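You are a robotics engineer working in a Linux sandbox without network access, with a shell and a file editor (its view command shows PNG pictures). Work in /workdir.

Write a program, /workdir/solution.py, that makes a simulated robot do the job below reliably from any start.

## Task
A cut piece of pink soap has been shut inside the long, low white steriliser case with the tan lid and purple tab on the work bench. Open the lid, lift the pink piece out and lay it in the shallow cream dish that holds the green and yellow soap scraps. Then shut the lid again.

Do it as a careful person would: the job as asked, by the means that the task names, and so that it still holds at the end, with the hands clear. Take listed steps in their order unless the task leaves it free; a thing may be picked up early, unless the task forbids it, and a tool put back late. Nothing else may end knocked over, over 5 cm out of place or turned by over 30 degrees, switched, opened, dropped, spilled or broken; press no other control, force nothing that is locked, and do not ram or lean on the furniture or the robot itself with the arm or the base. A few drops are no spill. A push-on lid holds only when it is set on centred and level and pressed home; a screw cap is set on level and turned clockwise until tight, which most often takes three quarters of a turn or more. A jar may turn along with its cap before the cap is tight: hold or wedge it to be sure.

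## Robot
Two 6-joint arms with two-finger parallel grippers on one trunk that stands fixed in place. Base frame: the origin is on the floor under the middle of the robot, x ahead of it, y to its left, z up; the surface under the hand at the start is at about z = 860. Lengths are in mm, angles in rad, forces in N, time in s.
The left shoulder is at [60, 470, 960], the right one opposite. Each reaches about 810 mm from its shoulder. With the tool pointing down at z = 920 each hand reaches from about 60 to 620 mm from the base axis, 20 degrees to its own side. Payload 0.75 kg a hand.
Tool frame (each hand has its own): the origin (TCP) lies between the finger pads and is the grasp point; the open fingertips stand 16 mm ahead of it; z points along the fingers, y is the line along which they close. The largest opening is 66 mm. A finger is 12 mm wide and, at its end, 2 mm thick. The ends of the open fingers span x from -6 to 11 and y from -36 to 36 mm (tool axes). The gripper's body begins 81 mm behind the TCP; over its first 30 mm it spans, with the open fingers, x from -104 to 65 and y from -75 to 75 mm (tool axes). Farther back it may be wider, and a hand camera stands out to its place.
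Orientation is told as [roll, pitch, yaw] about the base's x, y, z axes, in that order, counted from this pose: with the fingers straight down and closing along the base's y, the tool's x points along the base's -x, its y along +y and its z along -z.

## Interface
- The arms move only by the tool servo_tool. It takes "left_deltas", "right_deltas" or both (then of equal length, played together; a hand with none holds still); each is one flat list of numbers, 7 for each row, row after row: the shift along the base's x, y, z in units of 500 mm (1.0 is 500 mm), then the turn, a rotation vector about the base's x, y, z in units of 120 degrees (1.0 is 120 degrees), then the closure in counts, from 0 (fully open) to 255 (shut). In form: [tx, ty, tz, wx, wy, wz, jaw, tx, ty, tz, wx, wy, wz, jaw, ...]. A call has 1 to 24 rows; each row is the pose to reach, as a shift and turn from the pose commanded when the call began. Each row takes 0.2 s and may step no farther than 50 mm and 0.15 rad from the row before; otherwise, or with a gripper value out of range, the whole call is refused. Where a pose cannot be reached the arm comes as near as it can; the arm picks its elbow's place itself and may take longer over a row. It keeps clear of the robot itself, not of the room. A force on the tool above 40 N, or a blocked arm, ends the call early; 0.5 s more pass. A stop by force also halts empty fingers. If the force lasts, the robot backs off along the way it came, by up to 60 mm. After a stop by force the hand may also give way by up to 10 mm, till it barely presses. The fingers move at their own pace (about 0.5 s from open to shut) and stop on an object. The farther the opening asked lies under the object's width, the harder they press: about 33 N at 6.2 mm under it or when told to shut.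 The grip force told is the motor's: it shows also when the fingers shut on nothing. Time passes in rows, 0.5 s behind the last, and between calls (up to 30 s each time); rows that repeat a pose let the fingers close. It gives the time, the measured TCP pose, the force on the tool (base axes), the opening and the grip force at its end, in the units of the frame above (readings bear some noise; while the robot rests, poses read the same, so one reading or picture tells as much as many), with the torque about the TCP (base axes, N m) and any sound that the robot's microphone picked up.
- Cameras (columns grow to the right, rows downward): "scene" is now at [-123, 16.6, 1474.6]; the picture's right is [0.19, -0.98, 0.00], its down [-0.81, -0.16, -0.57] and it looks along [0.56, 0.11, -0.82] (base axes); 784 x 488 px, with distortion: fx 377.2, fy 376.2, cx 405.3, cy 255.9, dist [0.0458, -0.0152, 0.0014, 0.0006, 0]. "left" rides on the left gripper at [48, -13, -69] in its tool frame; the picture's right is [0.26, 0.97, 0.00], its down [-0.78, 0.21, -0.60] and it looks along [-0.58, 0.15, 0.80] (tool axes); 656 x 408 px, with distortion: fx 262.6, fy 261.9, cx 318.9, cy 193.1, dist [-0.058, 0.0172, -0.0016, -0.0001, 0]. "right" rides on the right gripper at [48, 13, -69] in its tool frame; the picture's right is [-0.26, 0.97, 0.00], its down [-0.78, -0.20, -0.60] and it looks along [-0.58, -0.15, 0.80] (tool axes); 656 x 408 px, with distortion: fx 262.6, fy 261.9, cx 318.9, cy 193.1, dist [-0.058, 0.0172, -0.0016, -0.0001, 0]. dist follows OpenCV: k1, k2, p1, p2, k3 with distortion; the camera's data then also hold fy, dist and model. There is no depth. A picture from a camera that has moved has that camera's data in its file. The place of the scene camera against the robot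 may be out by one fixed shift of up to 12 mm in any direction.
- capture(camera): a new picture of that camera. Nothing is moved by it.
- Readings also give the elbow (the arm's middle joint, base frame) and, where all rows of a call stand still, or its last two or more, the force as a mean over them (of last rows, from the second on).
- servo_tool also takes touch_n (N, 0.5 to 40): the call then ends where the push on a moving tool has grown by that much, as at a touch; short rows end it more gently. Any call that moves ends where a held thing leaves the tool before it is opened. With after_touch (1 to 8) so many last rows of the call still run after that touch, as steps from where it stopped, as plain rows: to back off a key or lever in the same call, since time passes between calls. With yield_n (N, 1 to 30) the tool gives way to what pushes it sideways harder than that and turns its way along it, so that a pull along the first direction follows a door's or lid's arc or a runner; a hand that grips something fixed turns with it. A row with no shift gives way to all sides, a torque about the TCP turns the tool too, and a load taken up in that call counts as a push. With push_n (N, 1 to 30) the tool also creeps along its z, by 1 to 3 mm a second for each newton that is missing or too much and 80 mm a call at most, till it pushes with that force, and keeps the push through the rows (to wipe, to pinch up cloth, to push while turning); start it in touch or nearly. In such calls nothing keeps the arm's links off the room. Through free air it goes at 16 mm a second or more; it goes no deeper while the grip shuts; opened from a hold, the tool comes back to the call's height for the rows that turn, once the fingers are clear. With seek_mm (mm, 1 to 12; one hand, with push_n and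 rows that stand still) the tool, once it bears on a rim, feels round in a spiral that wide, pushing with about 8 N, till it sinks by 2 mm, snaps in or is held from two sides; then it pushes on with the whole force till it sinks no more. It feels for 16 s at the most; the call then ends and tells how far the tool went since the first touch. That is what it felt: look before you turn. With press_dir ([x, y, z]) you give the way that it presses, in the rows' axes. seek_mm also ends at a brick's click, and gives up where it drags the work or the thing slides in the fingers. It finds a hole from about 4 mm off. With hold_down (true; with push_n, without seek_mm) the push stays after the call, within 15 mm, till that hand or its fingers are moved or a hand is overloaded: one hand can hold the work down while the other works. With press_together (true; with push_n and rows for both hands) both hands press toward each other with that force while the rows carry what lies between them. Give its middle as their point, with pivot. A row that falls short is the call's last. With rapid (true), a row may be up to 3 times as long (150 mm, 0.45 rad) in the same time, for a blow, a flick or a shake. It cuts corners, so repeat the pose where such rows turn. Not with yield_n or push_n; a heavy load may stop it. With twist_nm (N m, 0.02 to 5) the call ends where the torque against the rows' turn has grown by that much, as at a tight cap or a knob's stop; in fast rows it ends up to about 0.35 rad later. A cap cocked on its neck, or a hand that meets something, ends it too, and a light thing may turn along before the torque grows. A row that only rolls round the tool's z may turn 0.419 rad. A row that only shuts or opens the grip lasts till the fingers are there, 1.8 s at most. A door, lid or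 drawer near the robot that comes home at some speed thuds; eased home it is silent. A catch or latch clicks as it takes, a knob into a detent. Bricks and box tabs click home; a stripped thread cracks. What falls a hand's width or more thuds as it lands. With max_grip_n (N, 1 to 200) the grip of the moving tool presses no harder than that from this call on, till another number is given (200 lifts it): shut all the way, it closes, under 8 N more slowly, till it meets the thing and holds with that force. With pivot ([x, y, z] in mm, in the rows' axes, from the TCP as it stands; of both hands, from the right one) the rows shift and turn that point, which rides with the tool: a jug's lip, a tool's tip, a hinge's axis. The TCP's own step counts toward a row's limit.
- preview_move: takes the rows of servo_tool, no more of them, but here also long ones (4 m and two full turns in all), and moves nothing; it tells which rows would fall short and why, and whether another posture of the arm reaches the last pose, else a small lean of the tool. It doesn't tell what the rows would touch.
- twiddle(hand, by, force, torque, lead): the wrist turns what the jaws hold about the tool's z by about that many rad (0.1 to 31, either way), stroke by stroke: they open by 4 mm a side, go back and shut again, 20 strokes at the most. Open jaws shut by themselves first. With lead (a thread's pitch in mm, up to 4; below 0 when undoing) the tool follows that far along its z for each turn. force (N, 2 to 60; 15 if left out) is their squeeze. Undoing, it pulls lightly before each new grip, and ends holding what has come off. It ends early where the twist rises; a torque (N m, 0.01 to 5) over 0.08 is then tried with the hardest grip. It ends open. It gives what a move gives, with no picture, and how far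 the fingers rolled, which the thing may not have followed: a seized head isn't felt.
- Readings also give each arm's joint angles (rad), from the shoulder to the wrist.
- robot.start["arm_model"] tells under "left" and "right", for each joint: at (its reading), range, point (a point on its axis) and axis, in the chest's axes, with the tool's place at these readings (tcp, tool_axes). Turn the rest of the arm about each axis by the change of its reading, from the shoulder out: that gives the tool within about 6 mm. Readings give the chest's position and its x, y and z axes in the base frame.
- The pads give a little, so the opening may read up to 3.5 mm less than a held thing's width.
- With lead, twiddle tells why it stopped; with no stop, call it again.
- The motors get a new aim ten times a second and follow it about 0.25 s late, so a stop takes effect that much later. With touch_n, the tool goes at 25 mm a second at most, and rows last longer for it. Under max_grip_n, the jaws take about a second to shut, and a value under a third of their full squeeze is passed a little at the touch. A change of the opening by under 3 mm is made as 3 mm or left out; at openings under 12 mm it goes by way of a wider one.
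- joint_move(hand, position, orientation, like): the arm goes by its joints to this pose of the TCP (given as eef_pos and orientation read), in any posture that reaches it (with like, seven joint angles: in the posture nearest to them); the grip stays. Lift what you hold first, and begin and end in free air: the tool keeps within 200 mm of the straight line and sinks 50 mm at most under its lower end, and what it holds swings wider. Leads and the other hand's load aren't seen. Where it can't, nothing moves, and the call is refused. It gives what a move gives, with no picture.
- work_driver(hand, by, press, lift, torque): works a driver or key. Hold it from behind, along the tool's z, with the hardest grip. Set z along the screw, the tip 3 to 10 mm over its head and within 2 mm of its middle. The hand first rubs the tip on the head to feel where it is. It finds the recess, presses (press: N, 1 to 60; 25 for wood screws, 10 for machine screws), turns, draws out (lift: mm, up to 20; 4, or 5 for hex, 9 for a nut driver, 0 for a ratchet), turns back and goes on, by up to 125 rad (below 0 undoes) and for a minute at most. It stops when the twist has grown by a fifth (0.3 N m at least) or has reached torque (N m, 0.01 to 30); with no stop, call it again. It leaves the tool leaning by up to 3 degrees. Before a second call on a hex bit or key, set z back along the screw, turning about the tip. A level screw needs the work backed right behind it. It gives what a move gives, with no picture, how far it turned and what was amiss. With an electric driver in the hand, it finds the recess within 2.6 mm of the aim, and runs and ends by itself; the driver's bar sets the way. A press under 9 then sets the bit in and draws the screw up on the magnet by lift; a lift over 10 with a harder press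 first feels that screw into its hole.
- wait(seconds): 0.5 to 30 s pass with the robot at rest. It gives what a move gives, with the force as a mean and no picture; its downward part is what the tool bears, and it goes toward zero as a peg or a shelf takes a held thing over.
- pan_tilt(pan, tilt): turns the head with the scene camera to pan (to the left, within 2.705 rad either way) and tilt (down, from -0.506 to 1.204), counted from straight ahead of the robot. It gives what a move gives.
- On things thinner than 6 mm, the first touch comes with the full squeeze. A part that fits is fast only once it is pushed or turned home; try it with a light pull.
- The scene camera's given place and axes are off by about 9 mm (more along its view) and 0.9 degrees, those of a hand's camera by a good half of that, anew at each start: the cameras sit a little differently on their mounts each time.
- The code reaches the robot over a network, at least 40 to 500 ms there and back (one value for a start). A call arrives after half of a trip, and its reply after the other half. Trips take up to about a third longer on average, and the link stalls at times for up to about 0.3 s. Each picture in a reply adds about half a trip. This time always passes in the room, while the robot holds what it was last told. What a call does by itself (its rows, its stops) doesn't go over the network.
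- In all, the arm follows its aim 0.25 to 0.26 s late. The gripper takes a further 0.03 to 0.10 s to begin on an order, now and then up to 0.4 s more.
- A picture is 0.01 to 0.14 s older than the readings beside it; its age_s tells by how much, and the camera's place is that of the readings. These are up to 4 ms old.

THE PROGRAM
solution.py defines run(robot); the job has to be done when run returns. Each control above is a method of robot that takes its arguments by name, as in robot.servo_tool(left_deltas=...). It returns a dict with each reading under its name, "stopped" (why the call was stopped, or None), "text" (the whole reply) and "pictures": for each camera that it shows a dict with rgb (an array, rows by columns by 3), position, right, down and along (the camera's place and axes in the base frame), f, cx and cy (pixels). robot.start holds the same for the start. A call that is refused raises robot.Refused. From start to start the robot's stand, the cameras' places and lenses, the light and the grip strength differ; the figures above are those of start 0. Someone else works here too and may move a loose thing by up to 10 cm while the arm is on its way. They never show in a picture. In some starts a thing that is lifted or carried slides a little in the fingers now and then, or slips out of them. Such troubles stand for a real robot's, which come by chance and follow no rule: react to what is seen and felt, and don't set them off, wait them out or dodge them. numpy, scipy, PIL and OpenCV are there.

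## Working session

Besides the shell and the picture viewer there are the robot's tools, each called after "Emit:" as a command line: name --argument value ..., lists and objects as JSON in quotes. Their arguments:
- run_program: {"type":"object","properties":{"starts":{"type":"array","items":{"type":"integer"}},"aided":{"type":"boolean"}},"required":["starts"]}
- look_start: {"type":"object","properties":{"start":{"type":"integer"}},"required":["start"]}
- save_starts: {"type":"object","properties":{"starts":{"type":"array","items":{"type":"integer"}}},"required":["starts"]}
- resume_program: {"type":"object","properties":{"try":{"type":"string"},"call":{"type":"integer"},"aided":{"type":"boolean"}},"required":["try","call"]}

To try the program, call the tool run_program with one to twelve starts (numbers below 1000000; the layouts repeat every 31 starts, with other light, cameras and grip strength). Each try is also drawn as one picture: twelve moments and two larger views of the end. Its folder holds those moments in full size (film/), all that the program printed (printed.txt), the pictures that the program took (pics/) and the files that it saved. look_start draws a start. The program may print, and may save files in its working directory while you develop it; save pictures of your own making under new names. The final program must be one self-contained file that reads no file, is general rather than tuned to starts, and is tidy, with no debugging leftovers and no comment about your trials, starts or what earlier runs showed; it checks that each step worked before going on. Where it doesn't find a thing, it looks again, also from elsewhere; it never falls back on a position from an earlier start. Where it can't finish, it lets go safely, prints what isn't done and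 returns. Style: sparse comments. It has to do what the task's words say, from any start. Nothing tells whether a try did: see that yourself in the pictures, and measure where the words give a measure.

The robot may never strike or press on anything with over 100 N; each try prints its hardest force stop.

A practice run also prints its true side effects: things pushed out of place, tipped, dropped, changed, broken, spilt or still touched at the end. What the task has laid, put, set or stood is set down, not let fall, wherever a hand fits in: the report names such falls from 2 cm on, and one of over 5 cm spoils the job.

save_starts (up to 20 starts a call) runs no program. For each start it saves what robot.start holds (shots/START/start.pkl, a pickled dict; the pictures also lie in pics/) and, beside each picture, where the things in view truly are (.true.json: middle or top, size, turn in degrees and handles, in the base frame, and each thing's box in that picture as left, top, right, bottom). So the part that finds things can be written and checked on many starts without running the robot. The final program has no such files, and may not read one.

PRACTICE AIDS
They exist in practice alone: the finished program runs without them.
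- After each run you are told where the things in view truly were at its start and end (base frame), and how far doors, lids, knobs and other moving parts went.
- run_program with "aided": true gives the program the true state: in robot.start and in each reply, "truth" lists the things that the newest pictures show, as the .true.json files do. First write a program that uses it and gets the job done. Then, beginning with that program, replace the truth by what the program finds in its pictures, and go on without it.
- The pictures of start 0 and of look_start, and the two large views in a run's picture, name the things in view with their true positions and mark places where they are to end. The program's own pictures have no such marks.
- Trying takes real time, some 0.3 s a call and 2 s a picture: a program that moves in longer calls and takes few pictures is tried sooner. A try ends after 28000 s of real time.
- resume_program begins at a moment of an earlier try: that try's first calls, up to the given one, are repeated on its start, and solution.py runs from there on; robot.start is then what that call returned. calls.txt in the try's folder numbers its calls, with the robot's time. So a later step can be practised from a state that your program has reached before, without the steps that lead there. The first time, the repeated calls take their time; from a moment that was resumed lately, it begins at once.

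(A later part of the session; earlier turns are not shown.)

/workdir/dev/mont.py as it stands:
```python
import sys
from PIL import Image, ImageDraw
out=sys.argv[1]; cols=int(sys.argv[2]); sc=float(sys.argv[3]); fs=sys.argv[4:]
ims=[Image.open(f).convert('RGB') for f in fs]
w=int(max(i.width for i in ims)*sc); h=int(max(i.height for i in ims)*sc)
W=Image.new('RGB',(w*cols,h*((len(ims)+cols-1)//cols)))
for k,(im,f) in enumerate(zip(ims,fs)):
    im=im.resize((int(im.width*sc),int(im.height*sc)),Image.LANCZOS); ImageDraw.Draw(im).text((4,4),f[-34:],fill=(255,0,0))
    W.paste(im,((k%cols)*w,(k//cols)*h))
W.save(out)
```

```bash
cd /workdir && cat src/f_job.py
```

```text
# ---------------------------------------------------------------- the job

BODY = np.r_[lattice(np.linspace(-30, 65, 8), np.linspace(-75, 75, 9), (-81, -96, -111)),
             lattice(np.linspace(-104, -40, 6), (-28, 0, 28), (-81, -96, -111)),
             lattice((33, 48, 63), (-28, 0, 28), (-58, -70))]
TAB_SPOT = np.array([-37.0, 0.0, 24.0])  # where the tab is pinched, in the lid's frame
TAB_PAD = np.array([2.0, 0.0, 9.0])  # the same point in the tool frame
FINGER_END = np.array([3.7, 0.0, 15.3])
TAB_TILT = 35.0
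MOST_BEND = 112.0  # lid angle plus hand tilt at which the fingers still clear the lid's edge
RELEASE = 9.0


def fingers(gap):
    return np.concatenate([finger(side, gap + 3, back, 0.42) for side in (-1, 1) for back in range(6, 73, 6)])


def hand(gap):
    return np.r_[BODY, fingers(gap)]


def tab_grasp(case, tilt=None, spot=TAB_SPOT):
    axes = reaching(case.pose.yaw, min(TAB_TILT, MOST_BEND - case.lid) if tilt is None else tilt)
    return Pose(case.lid_pose.out(spot) - axes @ TAB_PAD, axes)


def off_tab(grasp, distance):
    return grasp @ level(0.15 * distance, 0, -distance, 0)


def raised(grasp, height):
    """The fingertips straight above a grasp, with the hand leaning back from the open lid."""
    axes = grasp.R @ about("y", min(height / 5, 10))
    return Pose(grasp.out(FINGER_END) + [0, 0, height] - axes @ FINGER_END, axes)


class Job:
    def __init__(self, robot):
        self.link = Link(robot)
        self.arms = [Arm(self.link, side) for side in HANDS]
        self.case = self.dish = self.soap = None
        self.held = None  # the soap's pose in the tool frame while it is carried
        self.active = None
        self.scene_shift = np.zeros(3)

    # ---- moving among the things

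    def room(self, points):
        """Each point's distance from the case, its lid, the dish's rim and the scraps."""
        distances = [np.full(points.shape[:-1], 100.0)]
        if self.case:
            local, lid = self.case.pose.into(points), self.case.lid_pose.into(points)
            distances += [np.maximum(box_distance(local, [0, 0, -37], [*CASE_HALF, 37]),
                                     -box_distance(local[..., :2], WELL_MIDDLE[:2], WELL_HALF)),
                          box_distance(lid, [16, 0, 9.5], [58, 113.5, 9]),
                          box_distance(lid, [-37, 0, 19], [5, 20, 10])]
        if self.dish:
            local = self.dish.pose.into(points)
            distances.append(np.maximum(box_distance(local, [0, 0, 0], [*DISH_HALF, DISH_RIM]),
                                        -box_distance(local[..., :2], 0, DISH_HALF - 4)))
            distances += [box_distance(scrap.into(local), [0, 0, SOAP_HALF[2]], SOAP_HALF)
                          for scrap in self.dish.scraps.values()]
        return np.min(distances, 0)

    def in_well(self, point):
        return self.case.lid > 30 and box_distance(self.case.pose.into(point)[:2], WELL_MIDDLE[:2], WELL_HALF) < 0

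    def support(self, point):
        """The height of what lies under this point."""
        if self.in_well(point):
            return self.case.pose.p[2] + WELL_MIDDLE[2]
        if box_distance(self.case.pose.into(point)[:2], 0, CASE_HALF) < 0:
            return self.case.pose.p[2]
        return self.dish.pose.p[2] + DISH_FLOOR if self.dish.holds(point) else BENCH

    def nearest(self, point):
        return min(self.arms, key=lambda arm: np.linalg.norm(arm.shoulder - point))

    def travel(self, arm, goal, pace=35.0, within=np.inf):
        """Go to the goal by the lowest way that is clear."""
        shape = hand(arm.gap)
        if self.held:
            shape = np.r_[shape, self.held.out(BAR[::4])]
        ends = [arm.tool, goal]
        need = min(18.0, *(self.room(end.out(shape)).min() - 2 for end in ends))
        best = (-np.inf, None)
        for height, along_tool in product(BENCH + np.array([0, 55, 115, 160, 230, 280]), (True, False)):
            route = [end.backed((height - end.p[2]) / -end.R[2, 2]) if along_tool
                     else end.shifted([0, 0, height - end.p[2]]) for end in ends if end.p[2] < height] + [goal]
            if all(arm.solve(pose) is not None for pose in route):
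                tools = [arm.true(angles) for angles in arm.course(route, 12)]
                sag = min(min(end.p[2] for end in ends) - 5, BENCH + 45) - min(tool.p[2] for tool in tools)
                room = min(self.room(tool.out(shape)).min() for tool in tools) if sag < 0 else -sag
                best = max(best, (room, route), key=lambda option: option[0])
                if room >= need:
                    break
        if best[0] < min(need, 3.0):
            raise Trouble(f"the {arm.side} hand has no clear way to {goal.p.round()}")
        arm.move(*best[1], pace=pace, within=within)

    def park(self, arm):
        self.travel(arm, Pose(np.array([280, arm.sign * 420, BENCH + 260]), reaching(arm.sign * 40, 0)), pace=44)
        if not self.held:
            arm.set_gap(66)

    def use(self, arm):
        if self.active not in (None, arm):
            self.park(self.active)
        self.active = arm

    def back_off(self):
        """Put down what is held, open the fingers and draw them back."""
        arm = self.active
        if arm is None:
            return
        if self.held and arm.gap > 8:
            self.put_down(arm)
        self.held = None
        arm.set_gap(max(arm.gap + RELEASE, 50) if arm.gap > 8 else 40)
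        for distance in (45, 25, 10):
            if arm.solve(arm.tool.backed(distance)) is not None:
                arm.follow(arm.course([arm.tool.backed(distance)], 12))
                break

    def put_down(self, arm):
        soap = arm.tool @ self.held
        pose = arm.tool.shifted([0, 0, self.support(soap.p) + 1 - soap.out(BAR)[:, 2].min()])
        if arm.solve(pose) is not None:
            arm.follow(arm.course([pose], 10))
        self.soap = arm.tool @ self.held

    def insist(self, what, done, step, tries):
        """Repeat a step until it is seen to have worked."""
        for left in range(tries, -1, -1):
            try:
                if done():
                    return
                if left:
                    step()
            except Trouble as trouble:
                print(f"While trying to {what}: {trouble}")
                self.back_off()
        raise Trouble(f"could not {what}")

    # ---- looking

    def scene(self):
        view = self.link.picture("scene")
        view.eye = view.eye.shifted(self.scene_shift)
        return view

    def overviews(self):
        """Pictures of the bench: from the head, turned several ways, then from the hands."""
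        self.use(None)
        yield self.scene()
        for pan, tilt in ((0.3, 0.85), (-0.3, 0.85), (0.0, 0.95)):
            self.link.call("pan_tilt", pan=pan, tilt=tilt)
            yield self.scene()
        for arm, x in product(self.arms, (330, 430)):
            self.use(arm)
            self.travel(arm, Pose(np.array([x, arm.sign * 110, BENCH + 260]), reaching(0, 25)))
            yield arm.look()

    def find_things(self):
        case = dish = None
        for view in self.overviews():
            case = case or find_case(copy(view))
            dish = dish or find_dish(view)
            if case and dish:
                break
        if not case or not dish:
            raise Trouble(f"the {'dish' if case else 'case'} is not to be seen")
        if case.lid is None:
            case.lid = self.case.lid if self.case else 0.0
        self.case, self.dish = case, dish

    def look_from(self, arm, pose):
        """A picture from this pose of the hand, or None if there is no getting there."""
        if arm.solve(pose, 6) is None or self.room(pose.out(hand(66))).min() < 20:
            return None
        self.use(arm)
        if apart(arm.tool, pose) > 15 or np.linalg.norm(spin_between(arm.tool.R, pose.R)) > 0.08:
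            self.travel(arm, pose)
        if not self.held:
            arm.set_gap(66)
        return self.look_past_soap(arm)

    def look_past_soap(self, arm):
        view = arm.look()
        if self.held:
            self.held = track_held(view, self.held) or self.held
            view.hide((arm.tool @ self.held).out(BAR))
        return view

    def sight(self, arm, thing, station):
        """The picture from a station (offset and tilt) by a thing, and the thing as it shows there."""
        *offset, tilt = station
        view = self.look_from(arm, Pose(thing.pose.p + about("z", thing.heading) @ offset, reaching(thing.heading, tilt)))
        return view, view and thing.find(view)

    def calibrate(self, arm, thing):
        sightings = []
        for station in thing.STATIONS:
            view, found = self.sight(arm, thing, station)
            if found:
                thing.pose = found.pose
                sightings.append((arm.angles, arm.mount @ view.eye.inverse() @ found.pose @ level(*thing.LANDMARK, 0)))
        if len(sightings) >= 3:
            arm.calibrate(sightings, thing.HEIGHT)

    def survey(self):
        """Look down on the case with the hand that works it, and give that picture."""
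        for station in ((35, 0, 165, 35), (35, 0, 165, 35), (0, 0, 165, 35), (0, 0, 165, 45), (-40, 0, 165, 45)):
            arm, before = self.nearest(self.case.pose.p), self.case.pose
            fresh = not any(other.calibrated for other in self.arms)
            if not arm.calibrated:
                self.calibrate(arm, self.case)
            view, case = self.sight(arm, self.case, station) if arm.calibrated else (None, None)
            if case and fresh and apart(case.pose, before) < 35:
                self.scene_shift = case.pose.p - before.p
                self.dish.pose = self.dish.pose.shifted(self.scene_shift)
            if case and case.lid is not None:
                near, self.case = apart(case.pose, self.case.pose) < 40, Case(case.pose, case.lid if case.lid > 6 else 0.0)
                if near:
                    return view
            else:
                self.find_things()
        raise Trouble("the hand's camera does not show the case")

    def hover(self, arm, point):
        """A picture of this place from above, or None if it is out of reach."""
        for height, heading, tilt in product((140, 200, 250), (0, 45, -45), (10, 25, 40)):
            view = self.look_from(arm, Pose(np.r_[point[:2], BENCH + height], reaching(heading, tilt)))
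            if view:
                return view
        return None

    def inspect_dish(self, arm):
        for station in ((-20, -30, 150, 10), (-60, -60, 140, 30), (-60, 0, 200, 25)):
            if not arm.calibrated:
                self.calibrate(arm, self.dish)
            _, dish = self.sight(arm, self.dish, station)
            if dish:
                self.dish = dish
                return
            dish = find_dish(self.scene())
            if dish:
                self.dish = dish
            elif not self.held:
                self.find_things()
        raise Trouble("the hand's camera does not show the dish")

    def soaps(self, view, near, radius):
        """Pink patches around a place, each once, at the height of what they would lie on."""
        found = []
        for z in {self.case.pose.p[2], self.case.pose.p[2] + WELL_MIDDLE[2], self.dish.pose.p[2] + DISH_FLOOR, BENCH}:
            for bar in pink_bars(view, z):
                fresh = all(apart(bar, other) > 5 for other in found)
                if fresh and self.support(bar.p) == z and apart(bar, near) < radius:
                    found.append(bar)
        return sorted(found, key=lambda bar: apart(bar, near))

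    def see_soap(self, view, near):
        fits = [fit_bar(view, "pink", bar, 5.0) for bar in self.soaps(view, near, 160) + [level(*near.p, near.yaw)]]
        fits = [(bar, fit) for bar, fit in fits if fit.share() > 0.7 and fit.matched[0] > 25 and abs(bar.p[2] - self.support(bar.p)) < 16]
        if fits:
            self.soap = max(fits, key=lambda f: f[1].share())[0]
        return bool(fits)

    def soap_places(self):
        yield self.soap
        yield from self.soaps(next(self.overviews()), self.soap, 250)[:2]
        yield self.case.pose @ level(*WELL_MIDDLE, 0)
        for shift in ((-70, 0, 0), (0, -90, 0), (0, 90, 0), (70, 0, 0)):
            yield self.soap.shifted(shift)

    def find_soap(self):
        for place in self.soap_places():
            if box_distance(self.case.pose.into(place.p)[:2], 0, CASE_HALF) < 0:
                view = self.survey()
                if self.case.lid < 76:
                    self.open_lid()
                    view = self.survey()
            else:
                arm = self.nearest(self.dish.pose.p)
                if np.linalg.norm((place.p - arm.shoulder)[:2]) > 590:
                    arm = self.nearest(place.p)
                elif not arm.calibrated:
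                    self.inspect_dish(arm)
                view = self.hover(arm, place.p)
            if view and self.see_soap(view, place):
                return view
        raise Trouble("the pink soap is not to be seen")

    # ---- the lid

    def widest(self, arm):
        for angle in range(92, 70, -1):
            grasp = tab_grasp(Case(self.case.pose, angle))
            if all(arm.solve(pose, 6) is not None for pose in (grasp, off_tab(grasp, 30))):
                return float(angle)
        raise Trouble("the open lid would be out of reach")

    def take_tab(self, arm):
        for _ in range(3):
            self.travel(arm, off_tab(tab_grasp(self.case), 30), pace=25, within=5)
            before, case = tab_grasp(self.case), track_tab(arm.look(), self.case)
            if not case:
                raise Trouble("the tab is not where it was")
            self.case = Case(case.pose, case.lid if case.lid > 6 else 0.0)
            if apart(before, tab_grasp(self.case)) < 8:
                break
        grasp = tab_grasp(self.case)
        arm.move(off_tab(grasp, 12), grasp, pace=8, within=2.5)
        arm.grip(12)
        if abs(arm.gap - TAB_WIDTH) > 4:
            raise Trouble("the fingers missed the tab")

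    def swing_lid(self, opening):
        arm = self.active
        self.widest(arm)
        self.take_tab(arm)
        spot = self.case.lid_pose.into(arm.tool.out(TAB_PAD))
        start, goal = self.case.lid, self.widest(arm) if opening else -1.5
        tilts = np.minimum(TAB_TILT, MOST_BEND - np.array([start, goal]))
        shares = [(0, 0.25, 4), (0.25, 0.55, 4), (0.55, 0.88, 4), (0.88, 1, 2 if opening else 0.7)]
        for first, last, step in shares:
            poses = [tab_grasp(Case(self.case.pose, start + share * (goal - start)), np.interp(share, (0, 1), tilts), spot)
                     for share in np.linspace(first, last, 2 + int((last - first) * abs(goal - start) / step))[1:]]
            arm.move(*poses, pace=14, touching=last == 1)
        self.case.lid = max(goal, 0.0)
        arm.set_gap(66)
        arm.move(off_tab(poses[-1], 30), pace=10)

    def lid_is(self, least, most):
        self.survey()
        return least <= self.case.lid <= most

    def open_lid(self):
        self.insist("open the lid", lambda: self.lid_is(76, 120), lambda: self.swing_lid(True), 4)

    def shut_lid(self):
        self.insist("shut the lid", lambda: self.lid_is(0, 0), lambda: self.swing_lid(False), 4)

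    # ---- the soap

    def soap_grasp(self, arm):
        """The grasp that leaves the hand most room, and the width that it closes on."""
        options = []
        for turn, skew, tilt, along in product((0, 180, 90, 270), (0, -12, 12, -25, 25), (6, 10, 14, 20, 28, 0), range(-16, 17, 2)):
            width = 2 * SOAP_HALF[0 if turn % 180 else 1]
            if turn % 180 and (abs(along) > 4 or abs(skew) > 12):
                continue
            heading = self.soap.yaw + turn + skew
            end = (self.soap @ level(0, 0, 0, turn)).out([along, 0, 1.5 + tilt / 11])
            cost = abs(tilt - 10) / 6 + abs(along) / 5 + abs(skew) / 2 + abs(wrap(heading)) / 45 + (width > 40) * 6
            options.append((cost, Pose(end - reaching(heading, tilt) @ FINGER_END, reaching(heading, tilt)), width))
        best = (-np.inf, None)
        for cost, grasp, width in sorted(options, key=lambda option: option[0]):
            if 33 - cost < best[0]:
                break
            body, tips = (self.room(grasp.out(shape)).min() for shape in (BODY, fingers(width + 16)))
            worth = 2 * min(tips, 9) + 0.25 * min(tips, 16) + 1.5 * min(body, 4) + 0.25 * min(body, 20) - cost
            if min(body, tips) > -1 and worth > best[0]:
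                if all(arm.solve(pose, 5) is not None for pose in (grasp, raised(grasp, 50))):
                    best = (worth, (grasp, width))
        if not best[1]:
            raise Trouble(f"the {arm.side} hand has no room to take the soap")
        return best[1]

    def take_soap(self, arm):
        grasp, width = self.soap_grasp(arm)
        arm.set_gap(width + 20)
        in_well = self.in_well(self.soap.p)
        for _ in range(3):
            self.travel(arm, raised(grasp, 50), pace=25, within=6)
            view, before = arm.look(), self.soap
            if not self.see_soap(view, self.soap):
                raise Trouble("the soap is not where it was")
            if in_well and apart(before, self.soap) < 25:
                self.case = track_well(view, Case(self.case.pose.shifted(self.soap.p - before.p), self.case.lid))
            before, (grasp, width) = grasp, self.soap_grasp(arm)
            if apart(before, grasp) < 16 and np.linalg.norm(spin_between(before.R, grasp.R)) < 0.25:
                break
        arm.set_gap(width + 20)
        arm.move(raised(grasp, 35), raised(grasp, 20), raised(grasp, 8), grasp, pace=8, within=2.5, touching=True)
        arm.grip(12)
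        if abs(arm.gap - width) > 5:
            raise Trouble("the fingers missed the soap")
        turn = 90 * round(wrap(grasp.yaw - self.soap.yaw) / 90)
        self.held = arm.tool.inverse() @ level(*self.soap.p, arm.tool.yaw - turn + (180 if abs(turn) == 180 else 0))
        self.held.p[1] = 0
        arm.move(*(raised(arm.tool, height) for height in ((12, 30, 50, 72) if in_well else (12, 25))), pace=9)

    def best_spot(self, arm, spots, liking):
        """Of these poses for the soap, the tool pose in reach that leaves most room; or None."""
        shape = np.r_[fingers(arm.gap + RELEASE), self.held.out(BAR[::4])]
        options = []
        for spot, like in zip(spots, liking):
            tool = spot @ self.held.inverse()
            tips = self.room(tool.out(shape)).min()
            body = self.room(tool.out(BODY)).min() if tips > 0 else 0
            if body > 6:
                options.append((min(tips, 30) + min(body, 20) + like, tool))
        for _, tool in sorted(options, key=lambda option: -option[0]):
            if all(arm.solve(pose, 8) is not None for pose in (tool, tool.shifted([0, 0, 40]))):
                return tool
        return None

    def dish_spot(self, arm):
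        spots = [self.dish.pose @ level(x, y, DISH_FLOOR, yaw)
                 for x, y, yaw in product(range(-60, 61, 2), (-3, 0, 3), (0, 90, 180, 270))]
        now = (arm.tool @ self.held).yaw
        return self.best_spot(arm, spots, [-abs(wrap(spot.yaw - now)) / 20 for spot in spots])

    def bench_spot(self, arm):
        """A place on the bare bench that the other hand reaches as well."""
        view, other = self.scene(), self.nearest(self.dish.pose.p)
        xs, ys = np.arange(100, 620, 5.0), np.arange(-400, 400, 5.0)
        points = lattice(xs, ys, [BENCH])
        room = np.minimum(box_distance(self.case.pose.into(points)[:, :2], 0, CASE_HALF),
                          box_distance(self.dish.pose.into(points)[:, :2], 0, DISH_HALF))
        usual = np.median(view.tints(points[(room > 15) & (room < 90)]), 0)
        bare = room > 0
        for depth in (0, 30):  # the second level takes off the bench top's front face
            tints = view.tints(points - [0, 0, depth])
            strength = tints @ usual / (usual @ usual)
            bare &= (strength > 0.6) & (tints @ usual > 0.97 * np.linalg.norm(tints, axis=1) * np.linalg.norm(usual))
        free = 5 * ndimage.distance_transform_edt(np.pad(bare.reshape(len(xs), -1), 1))[1:-1, 1:-1].ravel()
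        farthest = np.max([np.linalg.norm((points - a.shoulder)[:, :2], axis=1) for a in (arm, other)], 0)
        liking = np.minimum(free, 65) - np.maximum(farthest - 530, 0) / 2 - np.linalg.norm(points - arm.tool.p, axis=1) / 20
        chosen = [i for i in np.argsort(-liking)[:120] if free[i] > 30 and farthest[i] < 600]
        return self.best_spot(arm, [level(*points[i], 0) for i in chosen], liking[chosen])

    def release(self, arm, pose):
        lowest = (pose @ self.held).out(BAR)[:, 2].min()
        pose = pose.shifted([0, 0, (pose @ self.held).p[2] - lowest + 0.5])
        arm.move(pose.shifted([0, 0, 18]), pose, pace=7, within=3, touching=True)
        self.soap, self.held = arm.tool @ self.held, None
        arm.set_gap(arm.gap + RELEASE)
        arm.move(arm.tool.shifted([0, 0, 35]), pace=9)

    def lay_in_dish(self, arm):
        for _ in range(5):
            before = self.dish_spot(arm)
            if not before:
                raise Trouble("there is no room in the dish within reach")
            self.travel(arm, before.shifted([0, 0, 40]), pace=22, within=3)
            dish = track_dish(self.look_past_soap(arm), self.dish)
            if not dish:
                self.inspect_dish(arm)
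                continue
            self.dish = dish
            spot = self.dish_spot(arm)
            if spot and apart(before, spot) < 10:
                return self.release(arm, spot)
        raise Trouble("the dish does not keep its place")

    def lay_on_bench(self, arm):
        spot = self.bench_spot(arm)
        if not spot:
            raise Trouble("there is no bare place where both hands reach")
        self.travel(arm, spot.shifted([0, 0, 30]), pace=22)
        self.look_past_soap(arm)
        self.release(arm, spot)

    def carry_soap(self):
        """Take the soap to the dish or, if this hand doesn't reach there, to where the other one gets it."""
        arm = self.active
        self.take_soap(arm)
        try:
            if arm is self.nearest(self.dish.pose.p):
                self.lay_in_dish(arm)
            else:
                self.lay_on_bench(arm)
        finally:
            if self.held:
                self.soap = arm.tool @ self.held

    def soap_is_in_dish(self):
        view = self.find_soap()
        if apart(self.soap, self.dish.pose) > 130:
            return False
        self.dish = track_dish(view, self.dish) or self.dish
        corners = self.soap.out(BAR)
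        return all(self.dish.holds(corner, 1) for corner in corners)

    def move_soap(self):
        self.soap = self.case.pose @ level(*WELL_MIDDLE, 0)
        self.insist("lay the pink soap in the dish", self.soap_is_in_dish, self.carry_soap, 10)

    def prepare(self):
        for arm in self.arms:
            self.park(arm)
        self.find_things()


def run(robot):
    job = Job(robot)
    steps = {"open the lid": job.open_lid, "lay the pink soap in the dish": job.move_soap, "shut the lid": job.shut_lid}
    try:
        job.prepare()
        for name in list(steps):
            steps[name]()
            del steps[name]
    except Trouble as trouble:
        print(f"Giving up: {trouble}. Not done: {'; '.join(steps)}.")
    try:
        if steps:
            job.back_off()
        job.use(None)
    except Trouble as trouble:
        print(f"The hand could not be drawn clear: {trouble}")
```

```bash
cd /workdir && ls runs | tail -8 && cat dev/wrap.py && grep -v fit_bar runs/013_start2/trace.txt | cut -c1-220 | tail -90
```

```text
012_start1
012_start2
012_start3
012_start4
013_start1
013_start2
013_start4
013_start5


import pickle, time, traceback
_run = run
def run(robot):
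    np.set_printoptions(precision=1, suppress=True, linewidth=200)
    log = []; out = []
    def fmt(x):
        if isinstance(x, Case): return f'Case({fmt(x.pose)} lid {x.lid if x.lid is None else round(float(x.lid), 1)})'
        if isinstance(x, Dish): return f'Dish({fmt(x.pose)})'
        if isinstance(x, Pose): return f'{x.p} y{x.yaw:.1f} t{np.degrees(np.arccos(min(1, abs(x.R[2, 2])))):.1f}'
        if isinstance(x, tuple): return ' '.join(fmt(y) for y in x)
        if isinstance(x, (View, Fit)): return '' if isinstance(x, View) else f'share {x.share():.2f} {x.matched}'
        return str(x)
    def say(*a): out.append(f'[{len(log)} {log[-1][2].get("time", "") if log else ""}] ' + ' '.join(fmt(x) for x in a))
    class Spy:
        start = robot.start; Refused = robot.Refused
        def __getattr__(s, name):
            def f(**kw):
                r = getattr(robot, name)(**kw); d = {k: v for k, v in r.items() if k not in ('pictures',)}
                d['pictures'] = {c: {k: (cv2.imencode('.png', np.asarray(v, np.uint8))[1] if k == 'rgb' else v) for k, v in p.items()} for c, p in (r.get('pictures') or {}).items()}
                log.append((name, kw, d))
                ex = [k for k in r['text'].split('\n') if k and not k.startswith(('left_', 'right_', 'chest', 'head', 'time')) and 'joints allow' not in k]
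                if name == 'servo_tool' and (ex or r['stopped']): say('TEXT', r['stopped'], ex)
                for t in r.get('truth', []) if name == 'capture' else []:
                    if t['name'] in ('uv steriliser box', 'uv steriliser lid', 'soap scrap dish') or (t['name'] == 'soap scrap' and t['centre'][1] > -150):
                        key = (t['name'], str(t['centre']), t.get('yaw'), t.get('tilt'))
                        if key not in seen: seen.add(key); say('   TRUE', *key)
                return r
            return f
    seen = set(); vis = []
    def enc(x):
        if isinstance(x, View): return ('View', x.index, enc(x.eye), enc(x.tool), cv2.imencode('.png', x.free)[1])
        if isinstance(x, Pose): return ('Pose', x.p.copy(), x.R.copy())
        if isinstance(x, Case): return ('Case', enc(x.pose), x.lid)
        if isinstance(x, Dish): return ('Dish', enc(x.pose), {k: enc(v) for k, v in x.scraps.items()})
        if isinstance(x, Fit): return ('Fit', x.x, x.matched, x.sampled)
        if isinstance(x, tuple): return ('tuple',) + tuple(enc(y) for y in x)
        return x
    picture = Link.picture
    def pic(s, camera):
        v = picture(s, camera); v.index = len(log) - 1; return v
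    Link.picture = pic
    g = globals()
    def trace(name):
        f = g[name]
        def w(*a, **k):
            e = enc(a); r = f(*a, **k)
            if name != 'fit_bar' or a[1] == 'pink': say(' ', name, r); vis.append((name, e, enc(r)))
            return r
        g[name] = w
    for n in ('find_case', 'track_tab', 'track_well', 'find_dish', 'track_dish', 'track_held', 'fit_bar'): trace(n)
    def method(name, after):
        f = getattr(Job, name)
        def w(s, *a, **k):
            if name == 'see_soap': vis.append((name, enc((a[0], a[1], s.case, s.dish)), None))
            r = f(s, *a, **k); say(name, *after(s, r, *a)); return r
        setattr(Job, name, w)
    method('see_soap', lambda s, r, *a: (r, s.soap))
    method('soap_grasp', lambda s, r, *a: (r, 'room %.1f %.1f' % (s.room(r[0].out(BODY)).min(), s.room(r[0].out(fingers(46))).min())))
    method('take_tab', lambda s, r, arm: (arm.tool.p - tab_grasp(s.case).p, arm.gap))
    method('calibrate', lambda s, r, arm, thing: (arm.side, np.degrees(arm.offsets), 'shift', arm.tool.p - arm.read_tool.p, 'lean', np.degrees(spin_between(arm.read_tool.R, arm.tool.R))))
    method('swing_lid', lambda s, r, *a: (s.case,))
    method('take_soap', lambda s, r, arm: (s.held, arm.gap))
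    method('release', lambda s, r, arm, pose: (pose, 'soap', s.soap))
    try:
        _run(Spy())
    except Exception:
        traceback.print_exc()
    finally:
        start = dict(robot.start); start.pop('truth', None)
        pickle.dump((start, log, vis), open('log.pkl', 'wb')); open('trace.txt', 'w').write('\n'.join(out) + '\n')
[3 ]    TRUE uv steriliser lid [480.0, 100.0, 939.0] None None
[3 ]    TRUE soap scrap dish [420.0, -170.0, 867.0] 90.0 0
[3 ]    TRUE uv steriliser box [466.0, 100.0, 897.0] -90.0 0
[3 ]   find_case Case([479.2 115.2 939.6] y1.3 t0.0 lid 0.7)
[3 ]   find_dish Dish([ 428.5 -155.7  862.7] y89.6 t0.0)
[5 ]   find_case Case([467.2 112.3 929.6] y4.4 t0.0 lid 0.6)
[7 ]   find_case Case([461.6 118.2 926.4] y4.7 t0.0 lid 0.2)
[9 ]   find_case Case([466.6 122.4 926.8] y5.5 t0.0 lid 0.1)
[11 ]   find_case Case([467.4 104.6 927.1] y4.6 t0.0 lid -1.2)
[13 ]   find_case Case([464.1  96.5 931.8] y3.2 t0.0 lid 6.5)
[13 ] calibrate left [ 1.4 -0.4  0.7 -3.5 -1.3 -3.5] shift [ 0.1 -4.   6.4] lean [ 4.  -3.  -4.1]
[15 ]   find_case Case([466.5 101.4 932.9] y-0.5 t0.0 lid -1.7)
[17 ]   track_tab Case([466.  102.1 933.1] y-0.4 t0.0 lid 0.0)
[20 37.4] take_tab [-0.9  0.8 -4.3] 39.6
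[26 49.0] swing_lid Case([466.  102.1 933.1] y-0.4 t0.0 lid 81.0)
[28 ]    TRUE uv steriliser lid [528.0, 100.0, 997.0] None None
[28 ]    TRUE soap scrap [480.0, 100.0, 883.0] 90.0 0
[28 ]   find_case Case([465.8 101.3 932.2] y-0.3 t0.0 lid 77.1)
[29 ]   find_case Case([466.  101.3 932.2] y-0.3 t0.0 lid 77.1)
[29 ] see_soap True [480.4 100.8 874.2] y-0.5 t0.0
[29 ] soap_grasp [479.2 100.8 891. ] y-0.5 t14.0 30.0 room 2.1 6.0
[34 ] see_soap True [479.3 101.2 875.3] y179.5 t0.0
[34 ]   track_well Case([467.1 101.5 935.1] y-0.6 t0.0 lid 77.1)
[34 ] soap_grasp [478.  101.2 892. ] y-0.5 t14.0 30.0 room 5.1 3.8
[38 76.4] take_soap [-4.5  0.  19.1] y-0.0 t14.2 29.5
[39 ]    TRUE soap scrap [482.0, 97.0, 950.0] 90.0 10
[41 ]    TRUE soap scrap [333.0, -3.0, 906.0] 91.0 1
[41 ]   track_held [-4.1  0.  18.1] y-0.0 t14.5
[44 86.1] release [329.7   0.  879.6] y-0.0 t14.2 soap [330.7   1.1 861.4] y0.3 t0.1
[48 ]    TRUE soap scrap [332.0, -2.0, 865.0] 91.0 0
[48 ]   find_dish Dish([ 409.6 -162.   858.9] y89.0 t0.0)
[50 ]   find_dish Dish([ 411.4 -170.   857.9] y89.7 t0.0)
[52 ]   find_dish Dish([ 415.1 -167.1  857.3] y88.8 t0.0)
[54 ]   find_dish Dish([ 419.6 -164.7  858.8] y88.7 t0.0)
[56 ]   find_dish Dish([ 420.6 -162.7  858.2] y89.0 t0.0)
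[56 ] calibrate right [ 0.8  0.1 -0.1 -1.1  1.4 -0.8] shift [-4.2 -1.5 -0.3] lean [-2.   0.2  1.3]
[58 ]   find_dish Dish([ 413.8 -167.4  857.5] y90.3 t0.0)
[60 ] see_soap True [324.2  -0.8 857.6] y1.7 t0.0
[60 ] soap_grasp [317.9  -1.  874.5] y1.7 t10.0 30.0 room 22.6 61.0
[64 ] see_soap True [323.8  -1.1 856.3] y-178.4 t0.0
[64 ] soap_grasp [317.5  -1.3 873.1] y1.6 t10.0 30.0 room 22.5 61.6
[68 122.3] take_soap [ 2.8  0.  18.8] y0.0 t9.9 29.5
[71 ]    TRUE soap scrap [423.0, -123.0, 908.0] 90.0 0
[71 ]   track_held [ 2.4  0.  19.3] y0.0 t8.3
[71 ]   track_dish Dish([ 413.3 -168.6  855.7] y90.0 t0.0)
[74 134.6] release [ 411.1 -122.6  877.5] y0.0 t8.3 soap [ 415.7 -124.8  860.4] y0.2 t0.2
[77 ]    TRUE soap scrap [421.0, -128.0, 868.0] 90.0 0
[77 ]    TRUE soap scrap dish [419.0, -172.0, 867.0] 90.0 0
[77 ] see_soap True [ 414.3 -125.7  859.5] y0.7 t0.0
[77 ]   track_dish Dish([ 412.4 -169.5  857.1] y90.5 t0.0)
[80 ]   find_case Case([465.5 101.6 931.8] y-0.4 t0.0 lid 77.1)
[82 ]   track_tab Case([465.2 101.5 930.4] y-0.4 t0.0 lid 77.5)
[86 156.0] TEXT None ['heard: thud']
[91 ]    TRUE uv steriliser lid [480.0, 101.0, 939.0] None None
[91 ]    TRUE uv steriliser box [466.0, 101.0, 897.0] -90.0 0
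[91 ]   find_case Case([466.5 102.  932.9] y-0.1 t0.0 lid -1.5)
```

```bash
cd /workdir && cat dev/t.py dev/j.py dev/calls.py dev/ed.py; ls runs/013_start2 runs/013_start2/pics | head -80
```

```text
import glob, pickle, json, sys, time
exec(''.join(open(f).read() for f in sorted(glob.glob('/workdir/src/[a-e]_*.py'))))
from PIL import Image
np.set_printoptions(precision=1,suppress=True,linewidth=200)
def tool_of(r,h): return Pose(np.array(r[h+'_eef_pos'],float),Rotation.from_euler('xyz',r[h+'_orientation']).as_matrix()@DOWN)
def handview(pic,st,h,mount=None):
    v=View(pic); t=tool_of(st,h); q=1
    if mount is None: mount,q=calibrate_mount(v,t,st[h+'_finger_gap'])
    v.tool=t; v.eye=t@mount; mask_fingers(v,mount,st[h+'_finger_gap']); return v,mount,q
def draw(v,items,eye=None,k=1.0):
    z=v.rgb.astype(np.uint8).copy(); z[v.free==0]=z[v.free==0]//2+np.array([0,0,90],np.uint8); z=cv2.resize(z,None,fx=k,fy=k,interpolation=cv2.INTER_CUBIC)
    for pose,V in items: cv2.polylines(z,[((cv2.convexHull(v.project(pose.out(V),eye).astype(np.float32))+.5)*k*16-8).astype(np.int32)],True,(0,255,0),1,cv2.LINE_AA,4)
    return z
def sheet(T,cols,f='/workdir/view/z.png'):
    h=max(t.shape[0] for t in T); w=max(t.shape[1] for t in T); W=np.zeros((h*((len(T)+cols-1)//cols),w*cols,3),np.uint8)
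    for i,t in enumerate(T): W[i//cols*h:i//cols*h+t.shape[0],i%cols*w:i%cols*w+t.shape[1]]=t
    Image.fromarray(W).save(f)
def truth(s,name):
    return [x for x in json.load(open(f'/workdir/shots/{s}/pics/000_scene.true.json'))['things'] if x['name']==name]
def load(run):
    start,log,vis=pickle.load(open(f'/workdir/runs/{run}/log.pkl','rb'))
    def dec(x):
        if not isinstance(x,tuple): return x
        k=x[0]
        if k=='View':
            (cam,p),=log[x[1]][2]['pictures'].items(); v=View({**p,'rgb':cv2.imdecode(p['rgb'],-1)}); v.eye=dec(x[2]); v.tool=dec(x[3]); v.free=cv2.imdecode(x[4],-1); v.index=x[1]; v.cam=cam; return v
        if k=='Pose': return Pose(x[1],x[2])
        if k=='Case': return Case(dec(x[1]),x[2])
        if k=='Dish': return Dish(dec(x[1]),{a:dec(b) for a,b in x[2].items()})
        if k=='Fit': return Fit(*x[1:])
        return tuple(dec(y) for y in x[1:])
    return log,vis,dec
exec(open('/workdir/dev/t.py').read())
exec(open('/workdir/src/f_job.py').read())
def unpack(d):
    d=dict(d); d['pictures']={c:{**p,'rgb':cv2.imdecode(p['rgb'],-1)} for c,p in d['pictures'].items()}; return d
class Fake:
    Refused=Exception
    def __init__(s,run):
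        s.start,s.log,s.vis=pickle.load(open(f'/workdir/runs/{run}/log.pkl','rb')); s.i=0
    def capture(s,camera): return unpack(s.log[s.i][2])
def job_at(run,i):
    f=Fake(run); job=Job(f); f.i=i
    for k in range(i+1): job.link.state.update({a:b for a,b in f.log[k][2].items() if a!='pictures'})
    return job,f
exec(open('dev/t.py').read())
log,vis,dec=load(sys.argv[1])
for i in range(int(sys.argv[2]),min(len(log),int(sys.argv[3]))):
    n,kw,r=log[i]
    if n!='servo_tool': print(i,n,kw); continue
    h='left' if 'left_deltas' in kw else 'right'; d=np.reshape(kw[h+'_deltas'],(-1,7)); t=tool_of(r,h)
    print(i,r['time'],h[0],len(d),'cmd',d[-1,:3]*500,d[-1,3:6]*120,'jaw %d'%d[-1,6],'at',t.p,'tilt %.1f'%np.degrees(np.arctan2(t.R[0,2],-t.R[2,2])),'F',r[h+'_contact_force'],'gap',r[h+'_finger_gap'],'q',np.round(np.array(r[h+'_joint angles'])[[0,1,3,5]]*1000).astype(int),r['stopped'] or '')
def sub(f,a,b):
    f='/workdir/src/'+f; s=open(f).read(); assert s.count(a)==1,(f,a,s.count(a)); open(f,'w').write(s.replace(a,b))
def between(f,a,b,new):
    f='/workdir/src/'+f; s=open(f).read(); assert s.count(a)==1,(f,a,s.count(a)); i=s.index(a); j=s.index(b,i+1) if b else len(s); open(f,'w').write(s[:i]+new+s[j:])
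runs/013_start2:
calls.txt
film
film.png
log.pkl
pics
printed.txt
solution.py
trace.txt

runs/013_start2/pics:
000_left.json
000_left.png
000_right.json
000_right.png
000_scene.json
000_scene.png
004_scene.json
004_scene.png
006_left.json
006_left.png
009_left.json
009_left.png
011_left.json
011_left.png
014_left.json
014_left.png
016_left.json
016_left.png
019_left.json
019_left.png
021_left.json
021_left.png
036_left.json
036_left.png
037_left.json
037_left.png
044_left.json
044_left.png
051_scene.json
051_scene.png
053_left.json
053_left.png
062_right.json
062_right.png
065_right.json
065_right.png
067_right.json
067_right.png
069_right.json
069_right.png
072_right.json
072_right.png
074_right.json
074_right.png
076_right.json
076_right.png
081_right.json
081_right.png
090_right.json
090_right.png
097_right.json
097_right.png
101_left.json
101_left.png
103_left.json
103_left.png
113_left.json
113_left.png
```

```bash
cd /workdir && python3 dev/calls.py 013_start2 77 95 && python3 dev/mont.py view/z.png 2 1 runs/013_start2/pics/101_left.png runs/013_start2/pics/103_left.png runs/013_start2/pics/019_left.png runs/013_start2/pics/021_left.png; for s in 1 4 5; do echo == $s; grep -v fit_bar runs/013_start$s/trace.txt | cut -c1-220 | tail -22; done
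```

```text
77 141.1 r 13 cmd [-141.8 -297.8  114.1] [  3.8  10.3 -40. ] jaw 0 at [ 286.7 -416.6 1135.4] tilt 3.0 F [11.6, 2.7, 7.3] gap 65.9 q [ 216 -422 1735 1772] 
78 144.2 l 12 cmd [ 232.5 -310.5  -55.3] [ 14.  -31.4 -38.1] jaw 0 at [ 506.3  105.4 1077.3] tilt 30.3 F [-19.9, 20.3, -11.5] gap 65.9 q [ 812  559  787 1421] 
79 capture {'camera': 'left'}
80 146.0 l 2 cmd [ 8.5  5.2 -1.1] [-0.9 -1.2  0.7] jaw 0 at [ 514.   105.  1075.6] tilt 31.4 F [9.9, -10.8, 10.3] gap 65.9 q [ 801  560  799 1381] 
81 capture {'camera': 'left'}
82 148.3 l 6 cmd [ 16.4  -1.9 -49. ] [1.2 1.7 0.3] jaw 0 at [ 529.5  104.6 1055.4] tilt 32.8 F [8.6, -11.7, 22.4] gap 65.9 q [ 785  581  840 1300] 
83 149.3 l 2 cmd [-1.4  2.4 -7.5] [0.3 1.5 0.1] jaw 0 at [ 527.2  104.4 1047.6] tilt 31.3 F [3.2, -8.1, 18.3] gap 65.9 q [ 782  586  846 1306] 
84 150.3 l 2 cmd [-0.2  4.5 21.4] [-1.2 -1.7  0.2] jaw 0 at [ 526.1  104.8 1047.6] tilt 31.0 F [16.2, -22.1, 17.7] gap 65.9 q [ 782  581  853 1307] 
85 156.0 l 5 cmd [0 0 0] [0 0 0] jaw 255 at [ 528.   112.2 1041.4] tilt 30.1 F [-12.6, 12.0, -6.0] gap 0.0 q [ 770  579  871 1307] 
86 157.2 l 2 cmd [0. 0. 0.] [0. 0. 0.] jaw 100 at [ 528.1  112.2 1041.6] tilt 30.1 F [-12.2, 11.7, -6.3] gap 40.0 q [ 770  579  871 1307] 
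87 158.7 l 4 cmd [-24.9   3.6  37.1] [ 0.3  0.4 -0.2] jaw 100 at [ 508.7  113.7 1056.5] tilt 27.9 F [4.5, -3.7, -5.5] gap 40.0 q [ 792  560  843 1407] 
88 159.9 l 3 cmd [-8.2 -7.8 33.7] [-2.2 -4.  -0.7] jaw 100 at [ 499.3  104.9 1089.7] tilt 31.8 F [-0.5, 0.8, -7.7] gap 40.0 q [ 826  518  822 1403] 
89 161.2 l 2 cmd [0. 0. 0.] [0. 0. 0.] jaw 0 at [ 499.4  104.2 1094.4] tilt 32.2 F [1.9, -0.9, -5.6] gap 65.9 q [ 826  518  810 1408] 
90 capture {'camera': 'left'}
91 165.7 l 14 cmd [-226.6  309.3   21.5] [-12.1  34.8  37.4] jaw 0 at [ 272.8  414.9 1138.7] tilt -0.2 F [12.2, -4.1, 8.2] gap 65.9 q [ 208 -429 1728 1834] 
== 1
[54 ]   find_dish Dish([ 368.4 -217.   858.5] y91.1 t0.0)
[56 ]   find_dish Dish([ 371.7 -217.2  857.9] y91.3 t0.0)
[56 ] calibrate right [ 0.8 -0.1  0.2 -0.8  0.7  1.9] shift [-4.   0.1  0. ] lean [-0.7 -0.1 -1.1]
[58 ]   find_dish Dish([ 364.9 -217.9  857.6] y90.1 t0.0)
[60 ] see_soap True [275.5  15.6 858. ] y0.4 t0.0
[60 ] soap_grasp [268.2  15.6 874.7] y0.4 t14.0 30.0 room 22.2 54.1
[63 ] see_soap True [276.2  16.1 857.8] y0.3 t0.0
[63 ] soap_grasp [268.9  16.1 874.5] y0.3 t14.0 30.0 room 21.5 53.4
[66 126.8] take_soap [ 1.9  0.  19.5] y0.1 t14.2 29.2
[69 ]   track_held [ 1.8  0.  19.6] y0.1 t13.9
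[69 ]   track_dish Dish([ 364.2 -219.4  856.7] y90.2 t0.0)
[73 142.1] release [ 360.5 -173.4  878.3] y0.2 t13.9 soap [ 367.8 -175.6  860.7] y0.1 t0.5
[76 ]    TRUE soap scrap dish [370.0, -224.0, 867.0] 90.0 0
[76 ] see_soap True [ 367.4 -178.2  859.9] y-179.7 t0.0
[76 ]   track_dish Dish([ 364.3 -220.5  858.3] y90.2 t0.0)
[79 ]   find_case Case([410.1  50.4 934. ] y-1.1 t0.0 lid 79.1)
[82 ]   track_tab Case([409.5  50.1 931.5] y-1.2 t0.0 lid 79.9)
[86 164.2] take_tab [0.8 1.2 1.1] 40.0
[92 179.2] swing_lid Case([409.5  50.1 931.5] y-1.2 t0.0 lid 0.0)
[94 ]    TRUE uv steriliser lid [429.0, 54.0, 939.0] None None
[94 ]    TRUE uv steriliser box [416.0, 55.0, 897.0] -91.0 0
[94 ]   find_case Case([409.4  54.6 933.4] y-1.9 t0.0 lid -2.2)
== 4
[54 ]   find_dish Dish([ 366.9 -217.9  858.7] y89.8 t0.0)
[56 ]   find_dish Dish([ 366.4 -217.2  858.1] y90.2 t0.0)
[56 ] calibrate right [ 1.2 -0.6  0.8 -2.7 -0.5  2.6] shift [-0.2 -1.9  1.3] lean [-1.2 -2.2 -1.1]
[58 ]   find_dish Dish([ 368.  -221.4  858.9] y89.1 t0.0)
[60 ] see_soap True [279.5  10.9 864.7] y178.5 t0.0
[60 ] soap_grasp [273.2  11.1 881.5] y-1.5 t10.0 30.0 room 21.0 53.1
[63 ] see_soap True [279.2  11.  863. ] y179.0 t0.0
[63 ] soap_grasp [272.9  11.1 879.8] y-1.0 t10.0 30.0 room 20.1 53.8
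[67 142.2] take_soap [ 2.5  0.  16.7] y0.0 t9.9 29.5
[70 ]   track_held [ 2.7 -0.  18.1] y0.0 t8.4
[70 ]   track_dish Dish([ 365.9 -222.   859.4] y88.8 t0.0)
[73 157.0] release [ 364.5 -174.   879.9] y-1.2 t8.4 soap [ 370.  -175.2  863.3] y-1.1 t0.3
[76 ] see_soap True [ 370.9 -174.7  867.5] y-1.2 t0.0
[76 ]   track_dish Dish([ 366.3 -221.8  860.3] y89.1 t0.0)
[79 ]   find_case Case([415.6  50.6 934.5] y-0.5 t0.0 lid 79.9)
[81 ]   track_tab Case([415.   50.3 932.5] y-0.4 t0.0 lid 79.3)
[84 178.9] take_tab [ 0.2 -0.1 -6.5] 37.0
[89 193.2] TEXT None ['heard: thud']
[90 195.0] swing_lid Case([415.   50.3 932.5] y-0.4 t0.0 lid 0.0)
[92 ]    TRUE uv steriliser lid [419.0, 52.0, 939.0] None None
[92 ]    TRUE uv steriliser box [406.0, 53.0, 897.0] -92.0 0
[92 ]   find_case Case([404.8  53.  934.2] y-2.2 t0.0 lid -1.2)
== 5
[58 ]   find_dish Dish([ 418.7 -168.2  857.7] y90.4 t0.0)
[60 ] see_soap True [330.    1.4 859.6] y0.6 t0.0
[60 ] soap_grasp [323.7   1.4 876.5] y0.6 t10.0 30.0 room 20.8 58.3
[63 ] see_soap True [330.7   1.8 859.5] y0.7 t0.0
[63 ] soap_grasp [324.4   1.7 876.3] y0.7 t10.0 30.0 room 20.1 57.7
[67 126.9] take_soap [ 2.8  0.  18.7] y0.1 t10.0 29.5
[70 ]    TRUE soap scrap [420.0, -126.0, 902.0] 90.0 1
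[70 ]   track_held [ 2.4  0.  18.9] y0.1 t9.6
[70 ]   track_dish Dish([ 418.  -169.2  857.2] y90.2 t0.0)
[73 139.6] release [ 415.3 -123.3  878.4] y0.2 t9.6 soap [ 421.1 -123.9  861.1] y0.2 t0.2
[76 ]    TRUE soap scrap [423.0, -123.0, 868.0] 90.0 0
[76 ]    TRUE soap scrap dish [420.0, -168.0, 867.0] 90.0 0
[76 ] see_soap True [ 420.9 -122.3  860.9] y0.6 t0.0
[76 ]   track_dish Dish([ 418.7 -167.8  859.3] y90.3 t0.0)
[79 ]   find_case Case([469.9 103.  934.2] y-0.7 t0.0 lid 80.0)
[82 ]   track_tab Case([469.2 102.3 931.8] y-0.6 t0.0 lid 81.2)
[84 160.1] take_tab [ 0.1  0.8 -5.5] 37.4
[89 173.2] TEXT None ['heard: thud']
[90 174.8] swing_lid Case([469.2 102.3 931.8] y-0.6 t0.0 lid 0.0)
[92 ]    TRUE uv steriliser lid [468.0, 103.0, 939.0] None None
[92 ]    TRUE uv steriliser box [455.0, 103.0, 897.0] -92.0 0
[92 ]   find_case Case([459.6 105.6 934.3] y-2.1 t0.0 lid -1.2)
```

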